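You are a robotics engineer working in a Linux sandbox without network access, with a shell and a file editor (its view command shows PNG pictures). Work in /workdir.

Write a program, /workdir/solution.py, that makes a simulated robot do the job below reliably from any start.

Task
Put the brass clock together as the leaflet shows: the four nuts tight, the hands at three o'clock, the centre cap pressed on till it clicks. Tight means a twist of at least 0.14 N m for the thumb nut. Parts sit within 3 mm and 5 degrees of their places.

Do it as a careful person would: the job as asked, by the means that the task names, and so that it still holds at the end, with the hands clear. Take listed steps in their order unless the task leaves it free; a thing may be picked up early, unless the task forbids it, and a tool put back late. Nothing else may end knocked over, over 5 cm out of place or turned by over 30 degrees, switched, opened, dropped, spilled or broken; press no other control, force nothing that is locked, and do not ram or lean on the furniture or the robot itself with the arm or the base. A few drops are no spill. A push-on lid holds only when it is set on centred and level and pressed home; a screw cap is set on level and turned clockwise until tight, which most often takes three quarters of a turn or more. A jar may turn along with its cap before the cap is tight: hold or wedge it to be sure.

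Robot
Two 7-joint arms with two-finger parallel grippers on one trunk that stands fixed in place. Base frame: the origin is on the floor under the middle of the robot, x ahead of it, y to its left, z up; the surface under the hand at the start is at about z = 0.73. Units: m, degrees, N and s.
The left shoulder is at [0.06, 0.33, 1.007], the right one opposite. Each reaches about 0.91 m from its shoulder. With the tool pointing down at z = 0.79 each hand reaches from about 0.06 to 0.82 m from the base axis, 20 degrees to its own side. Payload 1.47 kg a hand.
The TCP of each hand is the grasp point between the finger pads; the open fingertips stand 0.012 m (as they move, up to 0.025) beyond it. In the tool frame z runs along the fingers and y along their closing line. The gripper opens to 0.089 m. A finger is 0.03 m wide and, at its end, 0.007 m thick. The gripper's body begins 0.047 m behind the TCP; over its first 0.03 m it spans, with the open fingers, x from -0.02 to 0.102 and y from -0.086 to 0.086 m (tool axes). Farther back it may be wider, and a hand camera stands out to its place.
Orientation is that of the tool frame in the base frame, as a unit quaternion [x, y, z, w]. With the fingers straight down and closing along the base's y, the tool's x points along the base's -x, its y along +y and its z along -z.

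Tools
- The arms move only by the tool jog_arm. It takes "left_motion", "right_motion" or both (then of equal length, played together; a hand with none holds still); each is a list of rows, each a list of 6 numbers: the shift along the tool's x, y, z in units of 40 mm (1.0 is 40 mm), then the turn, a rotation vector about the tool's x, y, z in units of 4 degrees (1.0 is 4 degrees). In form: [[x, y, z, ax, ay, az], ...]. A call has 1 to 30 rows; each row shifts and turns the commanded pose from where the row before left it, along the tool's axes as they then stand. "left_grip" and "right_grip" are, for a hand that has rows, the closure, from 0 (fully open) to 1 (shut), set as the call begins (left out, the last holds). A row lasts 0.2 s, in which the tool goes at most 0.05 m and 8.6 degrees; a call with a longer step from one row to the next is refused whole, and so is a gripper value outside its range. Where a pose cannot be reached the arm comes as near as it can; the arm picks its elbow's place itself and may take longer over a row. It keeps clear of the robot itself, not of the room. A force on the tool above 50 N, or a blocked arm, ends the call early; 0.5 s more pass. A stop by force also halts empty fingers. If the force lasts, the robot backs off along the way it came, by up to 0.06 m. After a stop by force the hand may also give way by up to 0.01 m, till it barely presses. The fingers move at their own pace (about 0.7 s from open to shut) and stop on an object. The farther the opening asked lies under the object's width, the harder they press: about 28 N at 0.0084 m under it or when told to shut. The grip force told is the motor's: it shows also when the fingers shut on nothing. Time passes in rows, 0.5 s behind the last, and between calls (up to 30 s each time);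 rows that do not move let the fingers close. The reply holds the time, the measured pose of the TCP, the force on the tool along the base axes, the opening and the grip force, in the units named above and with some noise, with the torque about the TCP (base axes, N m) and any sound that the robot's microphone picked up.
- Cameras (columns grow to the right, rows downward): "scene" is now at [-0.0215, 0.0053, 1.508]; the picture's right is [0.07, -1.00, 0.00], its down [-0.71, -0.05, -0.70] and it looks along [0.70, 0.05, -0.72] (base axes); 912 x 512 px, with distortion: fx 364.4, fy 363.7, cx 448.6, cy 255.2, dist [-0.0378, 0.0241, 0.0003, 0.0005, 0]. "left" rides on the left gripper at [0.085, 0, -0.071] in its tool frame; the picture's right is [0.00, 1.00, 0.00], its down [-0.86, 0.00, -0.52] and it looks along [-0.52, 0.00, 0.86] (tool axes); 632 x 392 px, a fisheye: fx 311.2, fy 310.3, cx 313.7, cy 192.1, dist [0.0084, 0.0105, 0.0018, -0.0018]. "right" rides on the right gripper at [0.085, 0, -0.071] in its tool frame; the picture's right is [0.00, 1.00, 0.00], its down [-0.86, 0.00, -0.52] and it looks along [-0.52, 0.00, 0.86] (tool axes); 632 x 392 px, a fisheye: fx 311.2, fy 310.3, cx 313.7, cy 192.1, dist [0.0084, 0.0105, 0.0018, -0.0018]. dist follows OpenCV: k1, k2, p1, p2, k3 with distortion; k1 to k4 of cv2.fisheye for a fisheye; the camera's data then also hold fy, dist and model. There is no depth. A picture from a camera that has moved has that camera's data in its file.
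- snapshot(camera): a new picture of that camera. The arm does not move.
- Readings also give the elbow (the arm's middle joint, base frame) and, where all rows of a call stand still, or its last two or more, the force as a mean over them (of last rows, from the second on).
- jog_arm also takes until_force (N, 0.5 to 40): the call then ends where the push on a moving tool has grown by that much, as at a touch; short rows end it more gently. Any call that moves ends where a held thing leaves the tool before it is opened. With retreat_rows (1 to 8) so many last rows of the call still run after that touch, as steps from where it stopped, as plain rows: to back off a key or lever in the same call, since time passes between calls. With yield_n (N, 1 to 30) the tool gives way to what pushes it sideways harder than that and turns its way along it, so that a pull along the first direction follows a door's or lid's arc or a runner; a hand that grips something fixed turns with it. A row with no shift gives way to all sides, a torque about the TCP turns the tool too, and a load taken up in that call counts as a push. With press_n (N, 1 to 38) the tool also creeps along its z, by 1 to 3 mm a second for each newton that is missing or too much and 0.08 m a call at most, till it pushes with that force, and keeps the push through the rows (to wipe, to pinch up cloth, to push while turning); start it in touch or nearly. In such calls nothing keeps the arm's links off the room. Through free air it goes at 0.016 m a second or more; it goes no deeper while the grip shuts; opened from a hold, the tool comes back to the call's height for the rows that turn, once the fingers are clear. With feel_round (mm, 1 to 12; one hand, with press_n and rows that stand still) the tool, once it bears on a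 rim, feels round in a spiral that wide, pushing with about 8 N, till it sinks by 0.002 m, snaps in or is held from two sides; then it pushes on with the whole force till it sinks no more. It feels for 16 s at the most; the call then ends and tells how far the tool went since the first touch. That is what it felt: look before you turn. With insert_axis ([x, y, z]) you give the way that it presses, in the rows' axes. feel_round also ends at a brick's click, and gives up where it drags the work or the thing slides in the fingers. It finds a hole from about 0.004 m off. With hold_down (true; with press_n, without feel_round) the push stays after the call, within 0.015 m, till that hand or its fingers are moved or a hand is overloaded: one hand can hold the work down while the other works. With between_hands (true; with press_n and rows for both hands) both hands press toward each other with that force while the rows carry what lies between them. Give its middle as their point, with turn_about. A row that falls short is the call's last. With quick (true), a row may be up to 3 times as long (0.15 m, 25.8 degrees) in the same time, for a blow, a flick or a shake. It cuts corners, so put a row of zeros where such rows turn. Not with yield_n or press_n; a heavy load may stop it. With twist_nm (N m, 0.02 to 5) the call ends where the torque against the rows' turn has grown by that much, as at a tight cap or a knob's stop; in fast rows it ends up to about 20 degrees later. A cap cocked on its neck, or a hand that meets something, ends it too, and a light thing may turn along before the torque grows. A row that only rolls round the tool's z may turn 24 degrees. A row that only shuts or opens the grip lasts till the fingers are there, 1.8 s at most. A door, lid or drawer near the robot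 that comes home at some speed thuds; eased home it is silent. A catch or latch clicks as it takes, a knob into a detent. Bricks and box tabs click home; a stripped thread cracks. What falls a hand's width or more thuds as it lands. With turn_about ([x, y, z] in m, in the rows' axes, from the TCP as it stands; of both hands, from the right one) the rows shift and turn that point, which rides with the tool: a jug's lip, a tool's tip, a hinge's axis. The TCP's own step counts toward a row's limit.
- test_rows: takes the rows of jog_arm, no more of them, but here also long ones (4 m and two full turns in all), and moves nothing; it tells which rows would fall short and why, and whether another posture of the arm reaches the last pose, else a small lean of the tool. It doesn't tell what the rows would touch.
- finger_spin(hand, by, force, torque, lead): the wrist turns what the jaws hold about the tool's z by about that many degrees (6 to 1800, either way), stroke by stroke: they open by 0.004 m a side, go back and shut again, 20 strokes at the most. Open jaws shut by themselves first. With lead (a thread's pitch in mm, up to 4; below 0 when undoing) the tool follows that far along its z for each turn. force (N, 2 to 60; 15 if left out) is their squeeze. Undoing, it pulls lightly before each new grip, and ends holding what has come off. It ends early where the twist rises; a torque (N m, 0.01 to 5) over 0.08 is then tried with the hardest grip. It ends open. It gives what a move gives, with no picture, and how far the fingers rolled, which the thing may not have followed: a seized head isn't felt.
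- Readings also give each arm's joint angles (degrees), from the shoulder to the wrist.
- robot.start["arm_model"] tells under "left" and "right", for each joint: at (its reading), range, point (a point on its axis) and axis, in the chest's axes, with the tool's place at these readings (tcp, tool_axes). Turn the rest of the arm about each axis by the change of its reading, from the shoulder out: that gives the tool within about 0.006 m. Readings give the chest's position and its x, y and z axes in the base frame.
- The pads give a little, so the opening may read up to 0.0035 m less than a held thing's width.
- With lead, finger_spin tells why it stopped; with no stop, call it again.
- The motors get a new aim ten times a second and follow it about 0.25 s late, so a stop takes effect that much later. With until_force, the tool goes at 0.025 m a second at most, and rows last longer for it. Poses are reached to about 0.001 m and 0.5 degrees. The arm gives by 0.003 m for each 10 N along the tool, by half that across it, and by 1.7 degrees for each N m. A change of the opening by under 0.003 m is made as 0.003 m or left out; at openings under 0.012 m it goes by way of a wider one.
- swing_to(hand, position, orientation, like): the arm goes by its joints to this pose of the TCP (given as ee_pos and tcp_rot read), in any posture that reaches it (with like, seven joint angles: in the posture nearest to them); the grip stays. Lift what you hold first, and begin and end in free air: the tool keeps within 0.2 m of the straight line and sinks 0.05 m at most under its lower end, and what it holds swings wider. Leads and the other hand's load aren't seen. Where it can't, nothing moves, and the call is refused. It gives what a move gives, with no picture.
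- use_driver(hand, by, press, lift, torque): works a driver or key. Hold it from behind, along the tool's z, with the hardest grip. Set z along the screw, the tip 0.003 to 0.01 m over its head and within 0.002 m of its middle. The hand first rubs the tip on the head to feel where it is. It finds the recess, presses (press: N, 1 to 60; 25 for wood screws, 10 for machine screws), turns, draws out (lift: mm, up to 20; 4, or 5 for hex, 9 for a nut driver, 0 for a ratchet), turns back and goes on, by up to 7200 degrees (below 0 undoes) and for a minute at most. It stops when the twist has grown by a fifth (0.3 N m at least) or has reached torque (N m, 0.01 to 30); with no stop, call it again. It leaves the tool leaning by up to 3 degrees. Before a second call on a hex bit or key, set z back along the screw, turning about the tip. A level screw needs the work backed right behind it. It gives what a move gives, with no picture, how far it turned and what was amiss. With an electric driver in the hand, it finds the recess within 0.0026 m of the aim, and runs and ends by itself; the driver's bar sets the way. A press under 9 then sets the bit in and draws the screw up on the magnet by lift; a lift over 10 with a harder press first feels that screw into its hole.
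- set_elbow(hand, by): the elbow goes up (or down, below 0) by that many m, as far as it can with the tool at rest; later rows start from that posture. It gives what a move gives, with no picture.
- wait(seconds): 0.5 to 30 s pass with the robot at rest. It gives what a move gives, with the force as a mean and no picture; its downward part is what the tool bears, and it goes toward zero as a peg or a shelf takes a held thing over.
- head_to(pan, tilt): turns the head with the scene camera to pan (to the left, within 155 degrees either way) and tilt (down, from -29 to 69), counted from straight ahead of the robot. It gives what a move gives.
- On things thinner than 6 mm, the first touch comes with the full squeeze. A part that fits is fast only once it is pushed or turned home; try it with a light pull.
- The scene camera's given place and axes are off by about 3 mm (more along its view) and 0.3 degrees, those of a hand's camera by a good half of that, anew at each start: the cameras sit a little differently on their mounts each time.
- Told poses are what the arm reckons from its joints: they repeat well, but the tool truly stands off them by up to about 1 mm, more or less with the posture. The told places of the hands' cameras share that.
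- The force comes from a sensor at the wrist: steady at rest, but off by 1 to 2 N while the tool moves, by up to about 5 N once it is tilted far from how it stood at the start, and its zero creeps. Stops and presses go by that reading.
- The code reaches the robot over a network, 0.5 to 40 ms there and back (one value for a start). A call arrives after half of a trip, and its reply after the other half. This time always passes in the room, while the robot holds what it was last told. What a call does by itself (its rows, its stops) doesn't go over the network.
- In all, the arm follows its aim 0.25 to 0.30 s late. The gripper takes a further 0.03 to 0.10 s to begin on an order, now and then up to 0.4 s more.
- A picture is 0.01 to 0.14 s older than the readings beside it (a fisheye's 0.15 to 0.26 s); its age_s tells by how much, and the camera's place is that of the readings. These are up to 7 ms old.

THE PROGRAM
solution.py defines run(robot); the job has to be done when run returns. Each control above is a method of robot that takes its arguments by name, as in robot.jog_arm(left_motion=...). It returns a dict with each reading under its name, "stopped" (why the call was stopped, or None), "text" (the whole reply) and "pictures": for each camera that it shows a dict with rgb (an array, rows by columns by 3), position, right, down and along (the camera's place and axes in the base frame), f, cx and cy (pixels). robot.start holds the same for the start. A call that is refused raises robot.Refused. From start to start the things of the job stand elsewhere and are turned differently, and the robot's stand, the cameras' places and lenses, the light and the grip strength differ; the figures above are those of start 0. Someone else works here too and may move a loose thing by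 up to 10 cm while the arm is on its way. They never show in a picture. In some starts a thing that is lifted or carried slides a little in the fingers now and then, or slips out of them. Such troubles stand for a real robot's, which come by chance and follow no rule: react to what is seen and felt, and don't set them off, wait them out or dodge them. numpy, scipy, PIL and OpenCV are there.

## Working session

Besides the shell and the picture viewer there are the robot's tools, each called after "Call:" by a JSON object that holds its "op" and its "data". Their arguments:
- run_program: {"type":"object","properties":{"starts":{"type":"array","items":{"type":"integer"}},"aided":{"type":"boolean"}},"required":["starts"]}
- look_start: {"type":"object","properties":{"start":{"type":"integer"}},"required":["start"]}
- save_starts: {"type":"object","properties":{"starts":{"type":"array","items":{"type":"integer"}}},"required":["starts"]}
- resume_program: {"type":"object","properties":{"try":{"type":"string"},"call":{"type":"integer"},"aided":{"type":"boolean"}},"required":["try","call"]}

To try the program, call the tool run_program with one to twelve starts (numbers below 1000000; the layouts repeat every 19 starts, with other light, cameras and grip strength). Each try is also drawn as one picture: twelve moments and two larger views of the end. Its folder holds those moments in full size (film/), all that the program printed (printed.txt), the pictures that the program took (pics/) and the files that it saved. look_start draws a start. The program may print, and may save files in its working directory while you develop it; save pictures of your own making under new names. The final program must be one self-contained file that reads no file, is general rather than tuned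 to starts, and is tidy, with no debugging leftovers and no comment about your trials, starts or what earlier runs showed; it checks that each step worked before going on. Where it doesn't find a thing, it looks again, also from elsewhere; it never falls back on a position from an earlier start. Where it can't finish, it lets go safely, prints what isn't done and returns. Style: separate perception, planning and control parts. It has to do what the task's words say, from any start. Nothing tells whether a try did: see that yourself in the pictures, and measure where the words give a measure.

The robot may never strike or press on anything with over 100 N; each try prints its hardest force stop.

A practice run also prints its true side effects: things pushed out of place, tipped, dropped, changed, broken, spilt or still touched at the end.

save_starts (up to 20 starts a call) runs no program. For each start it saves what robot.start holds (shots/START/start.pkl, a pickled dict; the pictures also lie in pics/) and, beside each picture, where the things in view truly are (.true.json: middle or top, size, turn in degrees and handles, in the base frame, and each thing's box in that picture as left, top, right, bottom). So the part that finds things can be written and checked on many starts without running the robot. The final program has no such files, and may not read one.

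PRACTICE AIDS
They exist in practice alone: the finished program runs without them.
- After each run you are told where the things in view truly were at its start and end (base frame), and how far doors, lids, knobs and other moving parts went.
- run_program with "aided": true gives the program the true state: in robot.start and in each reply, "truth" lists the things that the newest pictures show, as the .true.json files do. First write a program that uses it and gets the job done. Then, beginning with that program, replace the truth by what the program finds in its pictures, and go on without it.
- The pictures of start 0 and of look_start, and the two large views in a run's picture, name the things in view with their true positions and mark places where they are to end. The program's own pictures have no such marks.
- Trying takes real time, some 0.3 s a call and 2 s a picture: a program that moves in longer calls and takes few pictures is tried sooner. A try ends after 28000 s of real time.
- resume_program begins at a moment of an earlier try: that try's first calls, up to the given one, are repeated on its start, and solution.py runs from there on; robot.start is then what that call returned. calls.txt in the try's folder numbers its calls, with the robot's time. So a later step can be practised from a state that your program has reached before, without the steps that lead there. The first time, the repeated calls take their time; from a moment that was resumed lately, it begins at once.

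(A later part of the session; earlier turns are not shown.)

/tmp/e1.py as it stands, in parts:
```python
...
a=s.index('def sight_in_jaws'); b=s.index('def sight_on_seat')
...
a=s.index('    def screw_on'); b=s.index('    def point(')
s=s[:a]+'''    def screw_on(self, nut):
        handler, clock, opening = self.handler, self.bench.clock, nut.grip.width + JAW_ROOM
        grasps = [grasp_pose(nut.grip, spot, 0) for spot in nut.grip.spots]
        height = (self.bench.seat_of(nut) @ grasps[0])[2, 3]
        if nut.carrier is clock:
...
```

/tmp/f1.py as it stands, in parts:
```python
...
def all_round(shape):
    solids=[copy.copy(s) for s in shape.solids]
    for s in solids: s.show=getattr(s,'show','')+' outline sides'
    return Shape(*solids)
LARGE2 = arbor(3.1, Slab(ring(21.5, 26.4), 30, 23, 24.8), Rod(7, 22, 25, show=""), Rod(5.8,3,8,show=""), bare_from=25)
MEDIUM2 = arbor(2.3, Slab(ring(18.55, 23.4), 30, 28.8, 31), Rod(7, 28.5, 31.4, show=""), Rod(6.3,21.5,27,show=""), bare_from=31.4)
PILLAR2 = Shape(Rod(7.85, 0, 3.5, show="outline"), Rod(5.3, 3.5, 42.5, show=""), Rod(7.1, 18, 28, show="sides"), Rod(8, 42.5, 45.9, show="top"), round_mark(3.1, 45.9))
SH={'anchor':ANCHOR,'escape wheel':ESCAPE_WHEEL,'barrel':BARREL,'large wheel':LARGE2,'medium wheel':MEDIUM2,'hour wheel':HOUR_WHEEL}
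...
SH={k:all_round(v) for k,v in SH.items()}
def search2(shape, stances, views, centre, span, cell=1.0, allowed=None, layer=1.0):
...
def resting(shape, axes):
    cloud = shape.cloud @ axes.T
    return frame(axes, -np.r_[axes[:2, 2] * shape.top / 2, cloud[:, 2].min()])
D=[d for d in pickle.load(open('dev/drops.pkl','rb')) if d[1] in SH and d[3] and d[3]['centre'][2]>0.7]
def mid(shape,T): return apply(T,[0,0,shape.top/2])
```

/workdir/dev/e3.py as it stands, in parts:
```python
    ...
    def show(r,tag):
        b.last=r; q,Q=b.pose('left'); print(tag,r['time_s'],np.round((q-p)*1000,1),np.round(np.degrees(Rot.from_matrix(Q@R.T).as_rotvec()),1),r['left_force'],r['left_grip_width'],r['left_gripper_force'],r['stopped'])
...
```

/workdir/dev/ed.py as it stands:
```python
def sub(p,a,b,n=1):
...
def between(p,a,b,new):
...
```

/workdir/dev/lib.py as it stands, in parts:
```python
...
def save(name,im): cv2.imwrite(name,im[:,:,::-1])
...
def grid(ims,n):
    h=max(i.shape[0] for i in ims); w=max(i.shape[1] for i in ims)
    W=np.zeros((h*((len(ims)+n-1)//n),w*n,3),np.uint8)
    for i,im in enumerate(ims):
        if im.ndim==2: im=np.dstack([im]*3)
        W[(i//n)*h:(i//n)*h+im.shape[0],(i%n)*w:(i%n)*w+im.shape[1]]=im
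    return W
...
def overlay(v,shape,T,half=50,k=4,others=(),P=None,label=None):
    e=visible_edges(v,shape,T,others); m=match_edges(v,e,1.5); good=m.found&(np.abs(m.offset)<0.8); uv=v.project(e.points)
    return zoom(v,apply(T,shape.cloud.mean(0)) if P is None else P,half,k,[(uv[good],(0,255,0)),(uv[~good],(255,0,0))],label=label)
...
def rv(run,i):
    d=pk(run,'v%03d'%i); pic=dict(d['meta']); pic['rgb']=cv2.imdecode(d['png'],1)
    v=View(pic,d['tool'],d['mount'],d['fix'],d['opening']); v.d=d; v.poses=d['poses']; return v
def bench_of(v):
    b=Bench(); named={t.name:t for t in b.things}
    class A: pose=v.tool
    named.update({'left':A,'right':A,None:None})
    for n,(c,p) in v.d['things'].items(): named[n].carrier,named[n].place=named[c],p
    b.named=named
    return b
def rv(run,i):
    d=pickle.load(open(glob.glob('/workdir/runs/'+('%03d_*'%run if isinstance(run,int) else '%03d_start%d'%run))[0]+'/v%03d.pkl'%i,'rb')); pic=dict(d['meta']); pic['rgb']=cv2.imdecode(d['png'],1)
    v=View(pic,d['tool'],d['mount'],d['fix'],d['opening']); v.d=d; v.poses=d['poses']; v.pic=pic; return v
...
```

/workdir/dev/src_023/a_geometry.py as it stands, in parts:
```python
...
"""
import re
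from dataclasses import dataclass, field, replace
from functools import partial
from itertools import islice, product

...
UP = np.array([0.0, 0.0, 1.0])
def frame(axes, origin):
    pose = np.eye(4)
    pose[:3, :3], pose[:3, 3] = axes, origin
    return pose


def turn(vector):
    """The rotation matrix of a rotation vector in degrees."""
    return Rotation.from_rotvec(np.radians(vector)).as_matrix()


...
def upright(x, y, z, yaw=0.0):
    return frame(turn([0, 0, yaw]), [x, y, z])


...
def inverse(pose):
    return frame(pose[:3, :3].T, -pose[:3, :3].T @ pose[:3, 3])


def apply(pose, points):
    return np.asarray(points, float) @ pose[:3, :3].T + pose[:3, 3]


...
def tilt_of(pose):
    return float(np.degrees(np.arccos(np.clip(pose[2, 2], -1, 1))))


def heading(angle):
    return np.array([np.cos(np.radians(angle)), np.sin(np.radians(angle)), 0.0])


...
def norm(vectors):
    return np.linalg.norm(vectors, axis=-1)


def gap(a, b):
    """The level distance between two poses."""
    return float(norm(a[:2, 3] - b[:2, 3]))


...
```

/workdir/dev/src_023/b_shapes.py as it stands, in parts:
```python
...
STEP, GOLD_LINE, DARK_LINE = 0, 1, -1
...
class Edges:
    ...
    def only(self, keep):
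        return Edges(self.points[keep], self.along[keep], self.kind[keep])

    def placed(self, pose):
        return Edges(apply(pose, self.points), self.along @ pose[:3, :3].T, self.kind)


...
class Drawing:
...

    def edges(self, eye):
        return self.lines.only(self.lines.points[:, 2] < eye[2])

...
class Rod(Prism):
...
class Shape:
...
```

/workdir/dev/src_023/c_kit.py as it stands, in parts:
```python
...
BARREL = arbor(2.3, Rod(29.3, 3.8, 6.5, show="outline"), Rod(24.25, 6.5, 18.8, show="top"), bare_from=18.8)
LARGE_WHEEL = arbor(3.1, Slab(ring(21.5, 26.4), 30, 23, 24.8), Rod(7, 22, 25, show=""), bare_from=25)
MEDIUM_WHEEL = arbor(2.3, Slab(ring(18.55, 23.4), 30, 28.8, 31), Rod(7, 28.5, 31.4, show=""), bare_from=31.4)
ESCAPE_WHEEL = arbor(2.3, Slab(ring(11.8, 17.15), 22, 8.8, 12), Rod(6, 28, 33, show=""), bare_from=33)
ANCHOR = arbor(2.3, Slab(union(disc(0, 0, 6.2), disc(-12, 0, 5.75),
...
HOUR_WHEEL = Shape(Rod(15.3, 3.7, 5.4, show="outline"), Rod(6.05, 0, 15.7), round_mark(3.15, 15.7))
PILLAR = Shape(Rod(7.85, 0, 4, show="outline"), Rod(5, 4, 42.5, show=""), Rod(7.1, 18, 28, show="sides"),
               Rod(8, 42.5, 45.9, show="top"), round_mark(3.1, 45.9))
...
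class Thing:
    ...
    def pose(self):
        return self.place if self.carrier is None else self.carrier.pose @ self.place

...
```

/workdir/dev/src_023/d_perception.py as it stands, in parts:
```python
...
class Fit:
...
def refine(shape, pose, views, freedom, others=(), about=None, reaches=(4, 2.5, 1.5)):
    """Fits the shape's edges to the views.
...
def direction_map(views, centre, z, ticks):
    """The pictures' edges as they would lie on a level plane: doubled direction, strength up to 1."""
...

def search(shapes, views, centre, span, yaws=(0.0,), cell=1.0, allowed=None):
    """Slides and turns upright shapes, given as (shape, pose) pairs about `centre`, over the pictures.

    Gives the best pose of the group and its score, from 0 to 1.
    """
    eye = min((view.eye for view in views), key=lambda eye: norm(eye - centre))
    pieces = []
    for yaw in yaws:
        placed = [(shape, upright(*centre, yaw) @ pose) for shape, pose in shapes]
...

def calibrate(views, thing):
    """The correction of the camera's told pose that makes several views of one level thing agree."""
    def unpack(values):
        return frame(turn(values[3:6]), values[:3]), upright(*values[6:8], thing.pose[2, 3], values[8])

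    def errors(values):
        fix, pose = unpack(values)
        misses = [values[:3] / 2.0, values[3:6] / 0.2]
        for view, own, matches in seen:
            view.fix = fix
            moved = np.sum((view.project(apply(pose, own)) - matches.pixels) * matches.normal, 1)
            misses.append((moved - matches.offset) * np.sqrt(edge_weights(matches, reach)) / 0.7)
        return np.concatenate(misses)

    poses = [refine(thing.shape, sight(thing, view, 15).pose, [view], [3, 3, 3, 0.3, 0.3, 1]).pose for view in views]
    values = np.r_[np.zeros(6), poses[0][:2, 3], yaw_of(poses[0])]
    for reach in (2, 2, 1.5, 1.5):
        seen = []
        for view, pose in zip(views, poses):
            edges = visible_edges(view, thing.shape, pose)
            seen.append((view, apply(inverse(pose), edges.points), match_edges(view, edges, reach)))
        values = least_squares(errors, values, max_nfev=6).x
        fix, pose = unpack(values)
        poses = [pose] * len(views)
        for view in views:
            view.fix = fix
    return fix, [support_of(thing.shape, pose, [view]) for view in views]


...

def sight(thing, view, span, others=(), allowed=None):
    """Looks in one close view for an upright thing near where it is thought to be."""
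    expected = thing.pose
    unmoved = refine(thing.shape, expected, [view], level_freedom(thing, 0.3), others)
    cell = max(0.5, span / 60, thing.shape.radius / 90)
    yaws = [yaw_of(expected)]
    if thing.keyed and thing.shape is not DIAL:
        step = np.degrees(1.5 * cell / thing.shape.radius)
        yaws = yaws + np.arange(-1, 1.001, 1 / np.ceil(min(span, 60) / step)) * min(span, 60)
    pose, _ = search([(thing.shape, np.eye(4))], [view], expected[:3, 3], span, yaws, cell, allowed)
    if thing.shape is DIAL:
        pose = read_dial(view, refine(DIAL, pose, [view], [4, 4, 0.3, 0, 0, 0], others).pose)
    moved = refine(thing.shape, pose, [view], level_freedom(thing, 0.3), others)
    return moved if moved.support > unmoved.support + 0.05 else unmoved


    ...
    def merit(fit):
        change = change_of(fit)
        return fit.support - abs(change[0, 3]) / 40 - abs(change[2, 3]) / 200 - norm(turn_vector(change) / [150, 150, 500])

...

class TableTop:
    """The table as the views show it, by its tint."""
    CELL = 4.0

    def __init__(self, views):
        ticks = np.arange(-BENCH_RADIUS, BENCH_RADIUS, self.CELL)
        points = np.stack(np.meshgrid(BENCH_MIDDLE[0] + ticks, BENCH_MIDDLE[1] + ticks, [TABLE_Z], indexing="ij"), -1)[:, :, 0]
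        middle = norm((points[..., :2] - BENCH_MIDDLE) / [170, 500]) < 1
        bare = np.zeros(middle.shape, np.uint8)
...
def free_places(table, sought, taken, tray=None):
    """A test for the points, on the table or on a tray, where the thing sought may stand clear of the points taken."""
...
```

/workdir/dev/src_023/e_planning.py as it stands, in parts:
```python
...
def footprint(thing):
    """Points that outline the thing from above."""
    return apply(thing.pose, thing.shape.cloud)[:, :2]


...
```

View /workdir/pics/a.png

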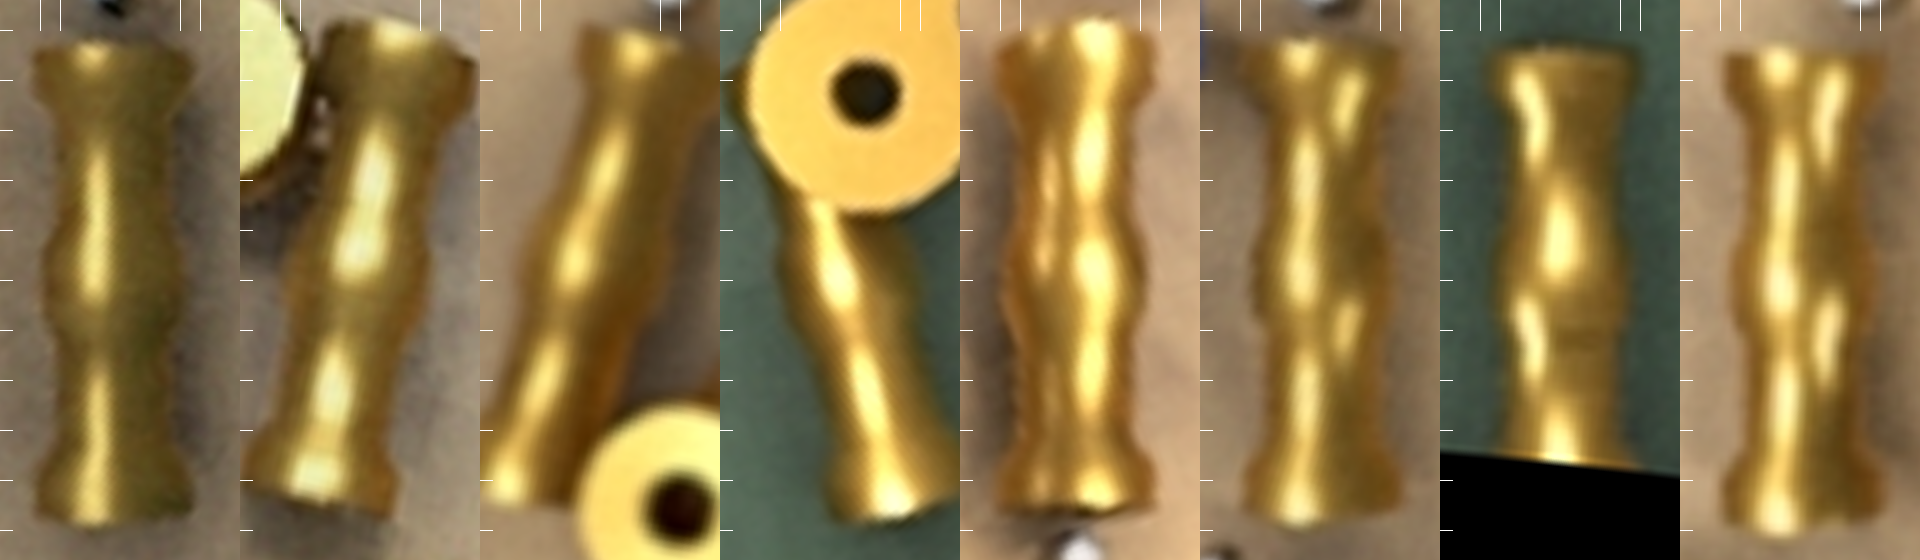

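```bash
cd /workdir; python - <<'E'
s=open('/tmp/f1.py').read()
s=s.replace("for s in solids: s.show=getattr(s,'show','')+' outline sides'","""for s in solids:
        if isinstance(s,Rod): s.show=(s.show.replace('outline','')+' foot' if s.low==0 else s.show)+' sides'""")
s=s.replace('Rod(7.85, 0, 3.5, show="outline"), Rod(5.3, 3.5, 42.5, show=""), Rod(7.1, 18, 28, show="sides"), Rod(8, 42.5, 45.9, show="top")','Rod(7.85, 0, 4, show="outline"), Rod(5.6, 4, 42, show=""), Rod(7.1, 18, 28, show="sides"), Rod(8, 42, 45.9, show="top")')
s+='''
ALL=pickle.load(open('dev/drops.pkl','rb'))
class FakeTable:
    def from_edge(s,p): return np.full(p.shape[:-1],100.)
    def cover(s,p): return np.full(p.shape[:-1],100.)
def scene(run,name,first):
    views=[rv(run,first+i) for i in range(3)]; b=bench_of(views[0]); part=b.named[name]; taken=[]; others=[]
    gone={n:t for r,n,f,t in ALL if r==run and f<first and t and (t['tilt']>5 or norm(1000*np.array(t['centre'][:2])-b.named[n].pose[:2,3])>12)}
    for o in b.things:
        if o is part or o in b.trays: continue
        if o.name in gone: taken.append(1000*np.array(gone[o.name]['centre'][:2])+np.array([r*heading(a)[:2] for r in (0,5,10) for a in range(0,360,30)]))
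        else:
            taken.append(footprint(o))
            if gap(o.pose,part.pose)<220: others.append((o.shape,o.pose))
    return views,b,part,taken,others
'''
open('/tmp/f1.py','w').write(s)
E
cat > /tmp/f2.py <<'E'
exec(open('/tmp/f1.py').read())
ims=[]
mode=sys.argv[1]; R={}
for run,name,first,t in D[int(sys.argv[2])::2]:
    if t['tilt']<5: continue
    views,b,part,taken,others=scene(run,name,first); sh=SH[name]; c=part.pose[:3,3]; T0=1000*np.array(t['centre'])
    t0=time.time()
    st=[resting(sh,turn([0,0,yaw])@turn([0,tilt,0])@turn([0,0,tw])) for tilt in ((90,105) if 'pillar' in name else range(30,181,15)) for yaw in range(0,360,12) for tw in (range(0,360,45) if name=='anchor' and 80<tilt<130 else (0,))]
    C=[]
    for tray,level in ((None,730),(part.carrier,744)):
        fig=part.carrier; free=free_places(FakeTable(),part,taken)
        def allowed(p): 
            d=fig.shape.solids[0].figure(apply(inverse(fig.pose),p))
            return (d<10 if tray else d>-10)&free(p)
        C+=search2(sh,st,views if mode=='all' else views[:1],np.r_[c[:2],level],130,1.5,allowed,3.0)[:10]
    t1=time.time()
    F=[]
    for T,s in C:
        f=refine(sh,T,views,[3,3,3,8,8,25*(name=='anchor')],others,about=T@upright(0,0,sh.top/2),reaches=(6,4,2.5,1.5)); F.append((f,s))
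    n=max(f.count for f,s in F)
    F.sort(key=lambda e:-e[0].support*min(1,e[0].count/(0.6*n))); f,s=F[0]
    near=[i for i,(g,_) in enumerate(F) if norm(mid(sh,g.pose)-T0)<12]
    print(run,name,'true tilt',t['tilt'],'| best s%.2f sc%.2f n%d tilt %.0f err'%(f.support,s,f.count,tilt_of(f.pose)),mid(sh,f.pose)-T0,'near',len(near),near[:1],'best far %.2f'%max([g.support for i,(g,_) in enumerate(F) if i not in near]+[0]),'t %.1f %.1f'%(t1-t0,time.time()-t1),flush=True)
    R[run,name]=f.pose
pickle.dump(R,open('/tmp/R%s.pkl'%sys.argv[2],'wb'))
E
export OMP_NUM_THREADS=1 OPENBLAS_NUM_THREADS=1; for m in one all; do (python /tmp/f2.py $m 0 > /tmp/o0.txt 2>&1 & python /tmp/f2.py $m 1 > /tmp/o1.txt 2>&1; wait); echo $m; cat /tmp/o0.txt /tmp/o1.txt | sort -k3,3; done
```

```text
one
(23, 20) anchor true tilt 101 | best s0.64 sc0.53 n511 tilt 105 err [-0.08 -2.32  4.  ] near 2 [0] best far 0.48 t 14.4 3.0
(23, 27) anchor true tilt 120 | best s0.41 sc0.62 n486 tilt 107 err [-35.53  -9.16 -11.63] near 0 [] best far 0.41 t 14.9 3.0
(23, 28) anchor true tilt 120 | best s0.38 sc0.58 n446 tilt 106 err [ -46.76 -211.56    8.39] near 0 [] best far 0.38 t 15.3 3.1
(23, 15) barrel true tilt 126 | best s0.58 sc0.56 n466 tilt 129 err [0.39 0.59 1.77] near 9 [0] best far 0.46 t 5.9 2.3
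(23, 27) barrel true tilt 26 | best s0.83 sc0.66 n559 tilt 25 err [0.17 0.39 0.35] near 5 [0] best far 0.50 t 6.5 2.2
(23, 20) escape wheel true tilt 42 | best s0.71 sc0.48 n384 tilt 40 err [0.14 0.11 0.65] near 8 [0] best far 0.40 t 4.3 2.3
(23, 28) escape wheel true tilt 41 | best s0.62 sc0.59 n387 tilt 40 err [-0.32  0.44  0.65] near 8 [0] best far 0.35 t 4.5 2.4
(23, 20) hour wheel true tilt 180 | best s0.36 sc0.57 n277 tilt 107 err [ 21.8  235.12  19.8 ] near 0 [] best far 0.55 t 2.9 1.7
(23, 27) hour wheel true tilt 127 | best s0.50 sc0.58 n196 tilt 133 err [-112.82 -134.37    1.99] near 0 [] best far 0.50 t 3.2 1.6
(23, 28) hour wheel true tilt 127 | best s0.69 sc0.70 n258 tilt 131 err [-0.47  1.8   0.96] near 10 [0] best far 0.54 t 3.2 2.2
(23, 15) large wheel true tilt 135 | best s0.65 sc0.40 n457 tilt 136 err [0.74 0.31 1.53] near 3 [0] best far 0.42 t 5.2 2.6
(23, 27) large wheel true tilt 56 | best s0.64 sc0.60 n508 tilt 55 err [ 0.26 -0.21  0.98] near 7 [0] best far 0.45 t 5.4 2.6
(23, 28) large wheel true tilt 48 | best s0.61 sc0.50 n521 tilt 46 err [0.53 0.69 0.54] near 5 [0] best far 0.33 t 5.6 2.7
(23, 15) medium wheel true tilt 142 | best s0.45 sc0.58 n443 tilt 174 err [-1.31 -3.57 -7.54] near 10 [0] best far 0.37 t 4.9 3.2
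(23, 20) medium wheel true tilt 59 | best s0.72 sc0.58 n480 tilt 59 err [ 0.95 -0.3   1.23] near 9 [0] best far 0.40 t 4.9 2.5
(23, 27) medium wheel true tilt 59 | best s0.41 sc0.67 n441 tilt 173 err [2.77 1.75 7.77] near 10 [0] best far 0.38 t 4.8 2.2
(23, 28) medium wheel true tilt 142 | best s0.53 sc0.40 n241 tilt 156 err [ 1.39 -0.66  1.28] near 5 [0] best far 0.39 t 5.3 2.4
(23, 15) pillar 1 true tilt 88 | best s0.87 sc0.56 n223 tilt 87 err [-0.13 -0.54 -0.57] near 12 [0] best far 0.50 t 0.9 2.5
(23, 15) pillar 3 true tilt 90 | best s0.87 sc0.61 n233 tilt 90 err [-0.23 -0.17  0.27] near 5 [0] best far 0.54 t 0.9 2.5
(23, 15) pillar 4 true tilt 90 | best s0.87 sc0.63 n237 tilt 90 err [-0.55 -0.13  0.67] near 9 [0] best far 0.67 t 0.9 2.2
(23, 20) pillar 1 true tilt 90 | best s0.81 sc0.56 n231 tilt 88 err [-0.14  2.15 -1.27] near 9 [0] best far 0.49 t 0.9 2.7
(23, 27) pillar 1 true tilt 90 | best s0.89 sc0.63 n254 tilt 90 err [ 0.5  -0.19  0.38] near 8 [0] best far 0.46 t 0.9 2.7
(23, 27) pillar 3 true tilt 110 | best s0.79 sc0.66 n291 tilt 71 err [ 0.96 -0.65 -2.24] near 9 [0] best far 0.56 t 0.9 2.6
(23, 27) pillar 4 true tilt 90 | best s0.80 sc0.46 n190 tilt 95 err [ 0.5  -0.09  1.8 ] near 9 [0] best far 0.60 t 0.7 2.1
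(23, 28) pillar 1 true tilt 90 | best s0.66 sc0.63 n237 tilt 96 err [ 1.03  1.02 -0.23] near 8 [0] best far 0.48 t 0.8 2.5
(23, 28) pillar 3 true tilt 90 | best s0.85 sc0.69 n235 tilt 90 err [ 0.22 -0.41  0.55] near 9 [0] best far 0.46 t 0.8 2.7
(23, 28) pillar 4 true tilt 90 | best s0.87 sc0.74 n238 tilt 90 err [0.32 0.26 0.42] near 8 [0] best far 0.50 t 0.8 2.3
all
(23, 20) anchor true tilt 101 | best s0.64 sc0.50 n511 tilt 104 err [ 0.02 -2.05  3.79] near 2 [0] best far 0.38 t 15.5 2.7
(23, 27) anchor true tilt 120 | best s0.85 sc0.56 n491 tilt 120 err [ 1.27 -0.66  1.43] near 2 [0] best far 0.37 t 16.1 2.8
(23, 28) anchor true tilt 120 | best s0.34 sc0.56 n493 tilt 106 err [ -44.32 -209.1    17.79] near 0 [] best far 0.34 t 16.4 3.0
(23, 15) barrel true tilt 126 | best s0.58 sc0.56 n466 tilt 129 err [0.39 0.59 1.77] near 7 [0] best far 0.48 t 7.8 2.3
(23, 27) barrel true tilt 26 | best s0.83 sc0.63 n557 tilt 25 err [0.18 0.39 0.36] near 9 [0] best far 0.54 t 7.8 2.4
(23, 20) escape wheel true tilt 42 | best s0.71 sc0.46 n384 tilt 40 err [0.14 0.11 0.65] near 8 [0] best far 0.36 t 5.2 2.3
(23, 28) escape wheel true tilt 41 | best s0.61 sc0.42 n387 tilt 40 err [-0.33  0.48  0.72] near 9 [0] best far 0.27 t 5.6 2.3
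(23, 20) hour wheel true tilt 180 | best s0.39 sc0.42 n317 tilt 72 err [ 22.26 233.61   6.58] near 0 [] best far 0.57 t 3.7 1.5
(23, 27) hour wheel true tilt 127 | best s0.56 sc0.54 n198 tilt 155 err [-114.42 -134.46   -1.97] near 0 [] best far 0.56 t 3.9 1.4
(23, 28) hour wheel true tilt 127 | best s0.69 sc0.70 n258 tilt 131 err [-0.47  1.8   0.96] near 10 [0] best far 0.55 t 3.6 2.1
(23, 15) large wheel true tilt 135 | best s0.67 sc0.36 n458 tilt 136 err [0.78 0.36 1.59] near 4 [0] best far 0.45 t 6.8 2.7
(23, 27) large wheel true tilt 56 | best s0.64 sc0.49 n508 tilt 55 err [ 0.26 -0.21  0.98] near 9 [0] best far 0.46 t 6.8 2.7
(23, 28) large wheel true tilt 48 | best s0.61 sc0.54 n521 tilt 46 err [0.53 0.69 0.54] near 5 [0] best far 0.33 t 6.6 2.7
(23, 15) medium wheel true tilt 142 | best s0.44 sc0.56 n436 tilt 175 err [ 3.63 -2.95  0.72] near 10 [0] best far 0.36 t 6.0 2.9
(23, 20) medium wheel true tilt 59 | best s0.72 sc0.55 n480 tilt 59 err [ 0.92 -0.31  1.17] near 9 [0] best far 0.39 t 6.1 2.6
(23, 27) medium wheel true tilt 59 | best s0.42 sc0.65 n445 tilt 174 err [3.77 2.22 4.85] near 10 [0] best far 0.42 t 6.3 2.2
(23, 28) medium wheel true tilt 142 | best s0.56 sc0.63 n220 tilt 170 err [ 4.7  -3.04 -3.13] near 10 [0] best far 0.33 t 6.2 2.1
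(23, 15) pillar 1 true tilt 88 | best s0.85 sc0.66 n223 tilt 87 err [-0.02 -0.57 -0.03] near 13 [0] best far 0.59 t 1.4 2.5
(23, 15) pillar 3 true tilt 90 | best s0.87 sc0.57 n233 tilt 90 err [-0.23 -0.17  0.27] near 5 [0] best far 0.54 t 1.5 2.3
(23, 15) pillar 4 true tilt 90 | best s0.87 sc0.56 n237 tilt 90 err [-0.56 -0.13  0.66] near 9 [0] best far 0.61 t 1.4 2.3
(23, 20) pillar 1 true tilt 90 | best s0.81 sc0.52 n231 tilt 88 err [-0.14  2.14 -1.29] near 8 [0] best far 0.47 t 1.5 2.8
(23, 27) pillar 1 true tilt 90 | best s0.88 sc0.59 n254 tilt 90 err [ 0.44 -0.22  0.11] near 8 [0] best far 0.45 t 1.4 2.6
(23, 27) pillar 3 true tilt 110 | best s0.79 sc0.50 n249 tilt 109 err [ 0.95 -0.54 -1.59] near 9 [0] best far 0.46 t 1.4 2.6
(23, 27) pillar 4 true tilt 90 | best s0.80 sc0.47 n190 tilt 95 err [ 0.5  -0.09  1.8 ] near 7 [0] best far 0.46 t 1.4 2.2
(23, 28) pillar 1 true tilt 90 | best s0.66 sc0.59 n237 tilt 96 err [ 1.03  1.02 -0.23] near 8 [0] best far 0.44 t 1.4 2.5
(23, 28) pillar 3 true tilt 90 | best s0.86 sc0.70 n235 tilt 90 err [ 0.23 -0.41  0.55] near 9 [0] best far 0.45 t 1.3 2.4
(23, 28) pillar 4 true tilt 90 | best s0.87 sc0.77 n238 tilt 90 err [0.32 0.26 0.42] near 7 [0] best far 0.46 t 1.4 2.3
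```

```bash
cd /workdir; python - <<'E'
exec(open('/workdir/dev/ed.py').read())
sub('a_geometry','import re\nfrom dataclasses','import re\nfrom collections import Counter\nfrom copy import copy\nfrom dataclasses')
sub('a_geometry','from functools import partial','from functools import cached_property, partial')
sub('b_shapes','''    def edges(self, eye):
        """The edges that an eye sees; both''','''    @cached_property
    def lying(self):
        """The shape with the edges that show once it has fallen over."""
        solids = [copy(solid) for solid in self.solids]
        for rod in (solid for solid in solids if isinstance(solid, Rod)):
            rod.show = (rod.show.replace("outline", "") + " foot" if rod.low == 0 else rod.show) + " sides"
        return Shape(*solids)

    def edges(self, eye):
        """The edges that an eye sees; both''')
sub('c_kit','Rod(7, 22, 25, show=""), bare_from=25)','Rod(7, 22, 25, show=""),\n                    Rod(5.8, 3, 8, show=""), bare_from=25)')
sub('c_kit','Rod(7, 28.5, 31.4, show=""), bare_from=31.4)','Rod(7, 28.5, 31.4, show=""),\n                     Rod(6.3, 21.5, 27, show=""), bare_from=31.4)')
sub('c_kit','Rod(5, 4, 42.5, show="")','Rod(5.6, 4, 42.5, show="")')
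between('d_perception','def search(shapes','def calibrate(views','''def search(shape, stances, views, centre, span, cell, allowed=None, layer=1.0):
    """Slides the shape over the pictures in each of the stances, which are poses about `centre`.

    Gives the best pose for each, with its score from 0 to 1; the highest first.
    """
    eye = min((view.eye for view in views), key=lambda eye: norm(eye - centre))
    radius = int(max(norm(apply(stance, shape.cloud)[:, :2]).max() for stance in stances) / cell) + 3
    half = int(span / cell) + 1
    size = cv2.getOptimalDFTSize(2 * (radius + half) + 1)
    ticks = (np.arange(size) - radius - half) * cell
    shifts = np.stack(np.meshgrid(*[ticks[radius:radius + 2 * half + 1]] * 2, [0.0], indexing="ij"), -1)[:, :, 0]
    barred = norm(shifts) > span + cell
    if allowed is not None:
        barred |= ~allowed(centre + shifts)
    if barred.all():
        return []
    spectra, found = {}, []
    for pose in (shifted(stance, centre) for stance in stances):
        edges = shape.edges(apply(inverse(pose), eye)).placed(pose)
        edges = edges.only((np.abs(edges.along[:, 2]) < 0.97) & (edges.kind == STEP))
        cells = np.round((edges.points[:, :2] - centre[:2]) / cell).astype(int) + radius
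        wanted = np.exp(2j * np.angle(np.cross(edges.along, eye - edges.points) @ [1, 1j, 0]))
        levels, total = layer * np.round(edges.points[:, 2] / layer), 0
        for level in np.unique(levels):
            if level not in spectra:
                spectra[level] = fft.fft2(direction_map(views, centre, level, ticks))
            stencil = np.zeros((size, size), np.complex64)
            np.add.at(stencil, tuple(cells[levels == level].T), wanted[levels == level])
            total = total + spectra[level] * np.conj(fft.fft2(stencil))
        scores = np.where(barred, -1, fft.ifft2(total).real[:2 * half + 1, :2 * half + 1] / len(levels))
        peak = np.unravel_index(scores.argmax(), scores.shape)
        found.append((shifted(pose, shifts[peak]), float(scores[peak])))
    return sorted(found, key=lambda entry: -entry[1])


def search_upright(shape, yaws, views, centre, span, cell, allowed):
    """The likeliest pose of an upright shape with one of those turns, or None."""
    found = search(shape, [upright(0, 0, 0, yaw) for yaw in yaws], views, centre, span, cell, allowed)
    return found[0][0] if found and found[0][1] > 0 else None


''')
E
cat dev/ed.py; grep -n "search(" dev/src/*.py; sed -n '/^def search_upright/,/^def read_dial/p' dev/src/d_perception.py | head -20
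```

```text
def sub(p,a,b,n=1):
    p='/workdir/dev/src/'+p.replace('.py','')+'.py'; s=open(p).read(); assert a in s,(p,a); open(p,'w').write(s.replace(a,b) if n==0 else s.replace(a,b,n))
def between(p,a,b,new):
    p='/workdir/dev/src/'+p.replace('.py','')+'.py'; s=open(p).read(); i=s.index(a); j=s.index(b,i) if b else len(s); open(p,'w').write(s[:i]+new+s[j:])
dev/src/d_perception.py:178:def search(shape, stances, views, centre, span, cell, allowed=None, layer=1.0):
dev/src/d_perception.py:215:    found = search(shape, [upright(0, 0, 0, yaw) for yaw in yaws], views, centre, span, cell, allowed)
dev/src/d_perception.py:272:    pose, _ = search([(thing.shape, np.eye(4))], [view], expected[:3, 3], span, yaws, cell, allowed)
dev/src/d_perception.py:325:    pose, score = search([(thing.shape, np.eye(4))], views, centre, span, yaws, cell, allowed)
dev/src/f_control.py:42:        self.clicks += bool(re.search(r"heard:.*(snap|click)", reply["text"]))
def search_upright(shape, yaws, views, centre, span, cell, allowed):
    """The likeliest pose of an upright shape with one of those turns, or None."""
    found = search(shape, [upright(0, 0, 0, yaw) for yaw in yaws], views, centre, span, cell, allowed)
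    return found[0][0] if found and found[0][1] > 0 else None


def calibrate(views, thing):
    """The correction of the camera's told pose that makes several views of one level thing agree."""
    def unpack(values):
        return frame(turn(values[3:6]), values[:3]), upright(*values[6:8], thing.pose[2, 3], values[8])

    def errors(values):
        fix, pose = unpack(values)
        misses = [values[:3] / 2.0, values[3:6] / 0.2]
        for view, own, matches in seen:
            view.fix = fix
            moved = np.sum((view.project(apply(pose, own)) - matches.pixels) * matches.normal, 1)
            misses.append((moved - matches.offset) * np.sqrt(edge_weights(matches, reach)) / 0.7)
        return np.concatenate(misses)
```

```bash
cd /workdir; python - <<'E'
exec(open('/workdir/dev/ed.py').read())
sub('d_perception','''    pose, _ = search([(thing.shape, np.eye(4))], [view], expected[:3, 3], span, yaws, cell, allowed)
''','''    pose, _ = search(thing.shape, [upright(0, 0, 0, yaw) for yaw in yaws], [view], expected[:3, 3], span, cell)[0]
''')
sub('d_perception','def sight(thing, view, span, others=(), allowed=None):','def sight(thing, view, span, others=()):')
sub('d_perception','''    pose, score = search([(thing.shape, np.eye(4))], views, centre, span, yaws, cell, allowed)
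''','''    pose, score = search(thing.shape, [upright(0, 0, 0, yaw) for yaw in yaws], views, centre, span, cell, allowed)[0]
''')
between('d_perception','def search_upright','def calibrate(views','')
sub('d_perception','''    if barred.all():
        return []
''','''    if barred.all():
        return [(upright(*centre), -1.0)]
''')
sub('d_perception','''class TableTop:''','''def refine_fallen(part, pose, views, others, slack=1.0):
    freedom = slack * np.array([3, 3, 3, 8, 8, 25 * part.keyed])
    return refine(part.shape.lying, pose, views, freedom, others, pose @ upright(0, 0, part.shape.top / 2),
                  (6, 4, 2.5, 1.5) if slack == 1 else (3, 1.5))


def locate_fallen(part, views, centre, span, allowed, others):
    """Looks for a part that lies at any tilt on the level of `centre`, within `span` of it.  Gives the likely fits."""
    twists = range(0, 360, 45) if part.keyed else (0,)
    stances = [part.shape.resting(turn(yaw * UP) @ turn([0, tilt, 0]) @ turn(twist * UP))
               for tilt, yaw, twist in product(range(0, 151, 15), range(0, 360, 12), twists)]
    kinds, fits = Counter(), []
    for pose, score in search(part.shape.lying, stances, views, centre, span, 1.5, allowed, 3.0):
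        kind = (*np.round(part.shape.middle(pose)[:2] / 25), round(tilt_of(pose) / 15))
        kinds[kind] += 1
        if kinds[kind] <= 2 and len(fits) < 36 and score > 0:
            fits.append(refine_fallen(part, pose, views, others))
    return [fit for fit in fits if tilt_of(fit.pose) < 160]


class TableTop:''')
sub('b_shapes','''    @cached_property
    def lying(self):''','''    def middle(self, pose):
        return apply(pose, [0, 0, self.top / 2])

    def resting(self, axes):
        """The pose with those axes in which the shape lies on the level z = 0, its middle over the origin."""
        return frame(axes, -np.r_[axes[:2, 2] * self.top / 2, (self.cloud @ axes[2]).min()])

    @cached_property
    def lying(self):''')
E
cat > /tmp/f1.py <<'E'
exec(open('/workdir/dev/lib.py').read())
import time
ALL=pickle.load(open('dev/drops.pkl','rb'))
D=[d for d in ALL if re.match('anchor|.*wheel|barrel|pillar',d[1]) and d[3] and d[3]['centre'][2]>0.7]
class FakeTable:
    def from_edge(s,p): return np.full(p.shape[:-1],100.)
    def cover(s,p): return np.full(p.shape[:-1],100.)
def scene(run,name,first):
    views=[rv(run,first+i) for i in range(3)]; b=bench_of(views[0]); part=b.named[name]; taken=[]; others=[]
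    gone={n:t for r,n,f,t in ALL if r==run and f<first and t and (t['tilt']>5 or norm(1000*np.array(t['centre'][:2])-b.named[n].pose[:2,3])>12)}
    for o in b.things:
        if o is part: continue
        if o in b.trays: others.append((o.shape,o.pose))
        elif o.name in gone: taken.append(1000*np.array(gone[o.name]['centre'][:2])+np.array([r*heading(a)[:2] for r in (0,5,10) for a in range(0,360,30)]))
        else:
            taken.append(footprint(o))
            if gap(o.pose,part.pose)<220: others.append((o.shape,o.pose))
    return views,b,part,taken,others
E
cat > /tmp/f2.py <<'E'
exec(open('/tmp/f1.py').read())
R={}
for run,name,first,t in D[int(sys.argv[1])::2]:
    if len(sys.argv)>2 and not re.search(sys.argv[2],name): continue
    views,b,part,taken,others=scene(run,name,first); sh=part.shape; c=part.pose[:3,3]; T0=1000*np.array(t['centre'])
    t0=time.time(); F=[]
    for tray,level in ((None,730),(part.carrier,744)):
        fig=part.carrier; free=free_places(FakeTable(),part,taken)
        def allowed(p): 
            d=fig.shape.solids[0].figure(apply(inverse(fig.pose),p))
            return (d<0 if tray else d>7)&free(p)
        F+=locate_fallen(part,views,np.r_[c[:2],level],130,allowed,others)
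    n=max(f.count for f in F); merit=lambda f:f.support*min(1,f.count/(0.5*n))
    F.sort(key=lambda f:-merit(f)); f=F[0]
    far=[g for g in F if norm(sh.middle(g.pose)-T0)>12]; wrong=[g for g in F if norm(sh.middle(g.pose)-T0)<12 and abs(g.pose[:3,2]@f.pose[:3,2] if 'pillar' in name else max(0,g.pose[:3,2]@f.pose[:3,2]))<0.96]
    print(run,name,'true tilt',t['tilt'],'| best s%.2f m%.2f n%d tilt %.0f err'%(f.support,merit(f),f.count,tilt_of(f.pose)),sh.middle(f.pose)-T0,'best far %.2f'%max([merit(g) for g in far]+[0]),'other tilt %.2f'%max([merit(g) for g in wrong]+[0]),'t %.1f'%(time.time()-t0),flush=True)
    R[run,name]=f.pose
pickle.dump(R,open('/tmp/R%s.pkl'%sys.argv[1],'wb'))
E
export OMP_NUM_THREADS=1 OPENBLAS_NUM_THREADS=1; (python /tmp/f2.py 0 > /tmp/o0.txt 2>&1 & python /tmp/f2.py 1 > /tmp/o1.txt 2>&1; wait); cat /tmp/o0.txt /tmp/o1.txt | sort -k3,3
```

```text
(23, 20) anchor true tilt 101 | best s0.72 m0.72 n488 tilt 101 err [ 0.57 -1.4   2.57] best far 0.49 other tilt 0.52 t 51.0
(23, 27) anchor true tilt 120 | best s0.85 m0.85 n491 tilt 120 err [ 1.27 -0.66  1.43] best far 0.64 other tilt 0.48 t 50.8
(23, 28) anchor true tilt 120 | best s0.45 m0.45 n327 tilt 99 err [-2.28 -6.65  4.22] best far 0.43 other tilt 0.00 t 49.3
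(23, 15) barrel true tilt 126 | best s0.58 m0.58 n466 tilt 129 err [0.39 0.59 1.77] best far 0.58 other tilt 0.39 t 18.9
(23, 20) barrel true tilt 0 | best s0.86 m0.86 n600 tilt 0 err [ 0.43  0.3  -0.63] best far 0.53 other tilt 0.44 t 18.5
(23, 27) barrel true tilt 26 | best s0.82 m0.82 n559 tilt 25 err [0.16 0.4  0.24] best far 0.49 other tilt 0.49 t 18.1
(23, 28) barrel true tilt 0 | best s0.81 m0.81 n600 tilt 0 err [-0.37  0.42 -0.56] best far 0.49 other tilt 0.40 t 18.6
(23, 15) escape wheel true tilt 0 | best s0.83 m0.83 n361 tilt 1 err [-0.06  0.55 -0.39] best far 0.52 other tilt 0.57 t 14.8
(23, 20) escape wheel true tilt 42 | best s0.71 m0.71 n384 tilt 40 err [0.14 0.11 0.65] best far 0.37 other tilt 0.49 t 15.2
(23, 28) escape wheel true tilt 41 | best s0.61 m0.61 n387 tilt 40 err [-0.33  0.48  0.72] best far 0.48 other tilt 0.48 t 15.1
(23, 20) hour wheel true tilt 180 | best s0.58 m0.58 n295 tilt 150 err [ 54.   243.54  11.3 ] best far 0.58 other tilt 0.00 t 11.3
(23, 27) hour wheel true tilt 127 | best s0.56 m0.56 n198 tilt 155 err [-114.42 -134.46   -1.97] best far 0.56 other tilt 0.00 t 10.7
(23, 28) hour wheel true tilt 127 | best s0.71 m0.71 n258 tilt 130 err [-0.44  2.    1.58] best far 0.49 other tilt 0.62 t 13.0
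(23, 15) large wheel true tilt 135 | best s0.67 m0.67 n458 tilt 136 err [0.78 0.36 1.59] best far 0.48 other tilt 0.60 t 16.9
(23, 20) large wheel true tilt 0 | best s0.93 m0.93 n483 tilt 1 err [ 0.44 -0.12 -0.05] best far 0.35 other tilt 0.66 t 17.6
(23, 27) large wheel true tilt 56 | best s0.63 m0.63 n509 tilt 55 err [ 0.22 -0.16  1.04] best far 0.41 other tilt 0.57 t 16.5
(23, 28) large wheel true tilt 48 | best s0.62 m0.62 n520 tilt 46 err [0.4  0.63 0.05] best far 0.34 other tilt 0.57 t 17.3
(23, 15) medium wheel true tilt 142 | best s0.75 m0.75 n448 tilt 141 err [-0.41  1.14  1.08] best far 0.46 other tilt 0.50 t 18.3
(23, 20) medium wheel true tilt 59 | best s0.72 m0.72 n480 tilt 59 err [ 0.95 -0.3   1.23] best far 0.56 other tilt 0.41 t 16.4
(23, 27) medium wheel true tilt 59 | best s0.72 m0.72 n480 tilt 58 err [0.95 0.88 0.53] best far 0.61 other tilt 0.45 t 15.8
(23, 28) medium wheel true tilt 142 | best s0.73 m0.73 n262 tilt 39 err [  7.23  -2.72 -11.21] best far 0.73 other tilt 0.63 t 15.3
(23, 15) pillar 1 true tilt 88 | best s0.87 m0.87 n215 tilt 86 err [-0.11 -0.49 -0.33] best far 0.56 other tilt 0.71 t 14.3
(23, 15) pillar 3 true tilt 90 | best s0.90 m0.90 n224 tilt 90 err [-0.23 -0.18  0.25] best far 0.54 other tilt 0.61 t 13.9
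(23, 15) pillar 4 true tilt 90 | best s0.88 m0.88 n228 tilt 89 err [-0.64 -0.22  0.25] best far 0.65 other tilt 0.77 t 13.2
(23, 20) pillar 1 true tilt 90 | best s0.81 m0.81 n223 tilt 93 err [-0.15  2.07 -1.06] best far 0.56 other tilt 0.75 t 15.5
(23, 20) pillar 3 true tilt 0 | best s0.98 m0.98 n162 tilt 4 err [-1.32  1.97 -2.79] best far 0.54 other tilt 0.73 t 12.6
(23, 20) pillar 4 true tilt 0 | best s0.95 m0.95 n161 tilt 4 err [-1.07  2.45 -2.16] best far 0.48 other tilt 0.74 t 12.7
(23, 27) pillar 1 true tilt 90 | best s0.90 m0.90 n239 tilt 89 err [ 0.46 -0.2   0.21] best far 0.52 other tilt 0.56 t 15.2
(23, 27) pillar 3 true tilt 110 | best s0.83 m0.83 n288 tilt 71 err [ 0.93 -0.51 -1.14] best far 0.52 other tilt 0.60 t 14.5
(23, 27) pillar 4 true tilt 90 | best s0.81 m0.81 n190 tilt 95 err [ 0.51 -0.09  1.79] best far 0.47 other tilt 0.40 t 14.1
(23, 28) pillar 1 true tilt 90 | best s0.67 m0.67 n239 tilt 96 err [ 1.04  1.03 -0.24] best far 0.66 other tilt 0.52 t 14.8
(23, 28) pillar 3 true tilt 90 | best s0.86 m0.86 n229 tilt 90 err [ 0.21 -0.42  0.48] best far 0.52 other tilt 0.73 t 15.1
(23, 28) pillar 4 true tilt 90 | best s0.87 m0.87 n232 tilt 90 err [0.33 0.27 0.43] best far 0.50 other tilt 0.61 t 13.8
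```

```bash
cd /workdir; cat > /tmp/f5.py <<'E'
exec(open('/tmp/f1.py').read())
R={}; [R.update(pickle.load(open('/tmp/R%d.pkl'%i,'rb'))) for i in (0,1)]
ims=[]
for run,name,first,t in D:
    if t['tilt']<5 or not re.search(sys.argv[1],'%d %s'%(run[1],name)): continue
    views,b,part,taken,others=scene(run,name,first)
    for v in views: ims.append(overlay(v,part.shape.lying,R[run,name],52,3,others,P=1000*np.array(t['centre']),label='%d %s'%(run[1],name)))
save('pics/a.png',grid(ims,6))
E
python /tmp/f5.py "large|escape|15 barrel|28 anchor|20 anchor"
```

```text
(no output)
```

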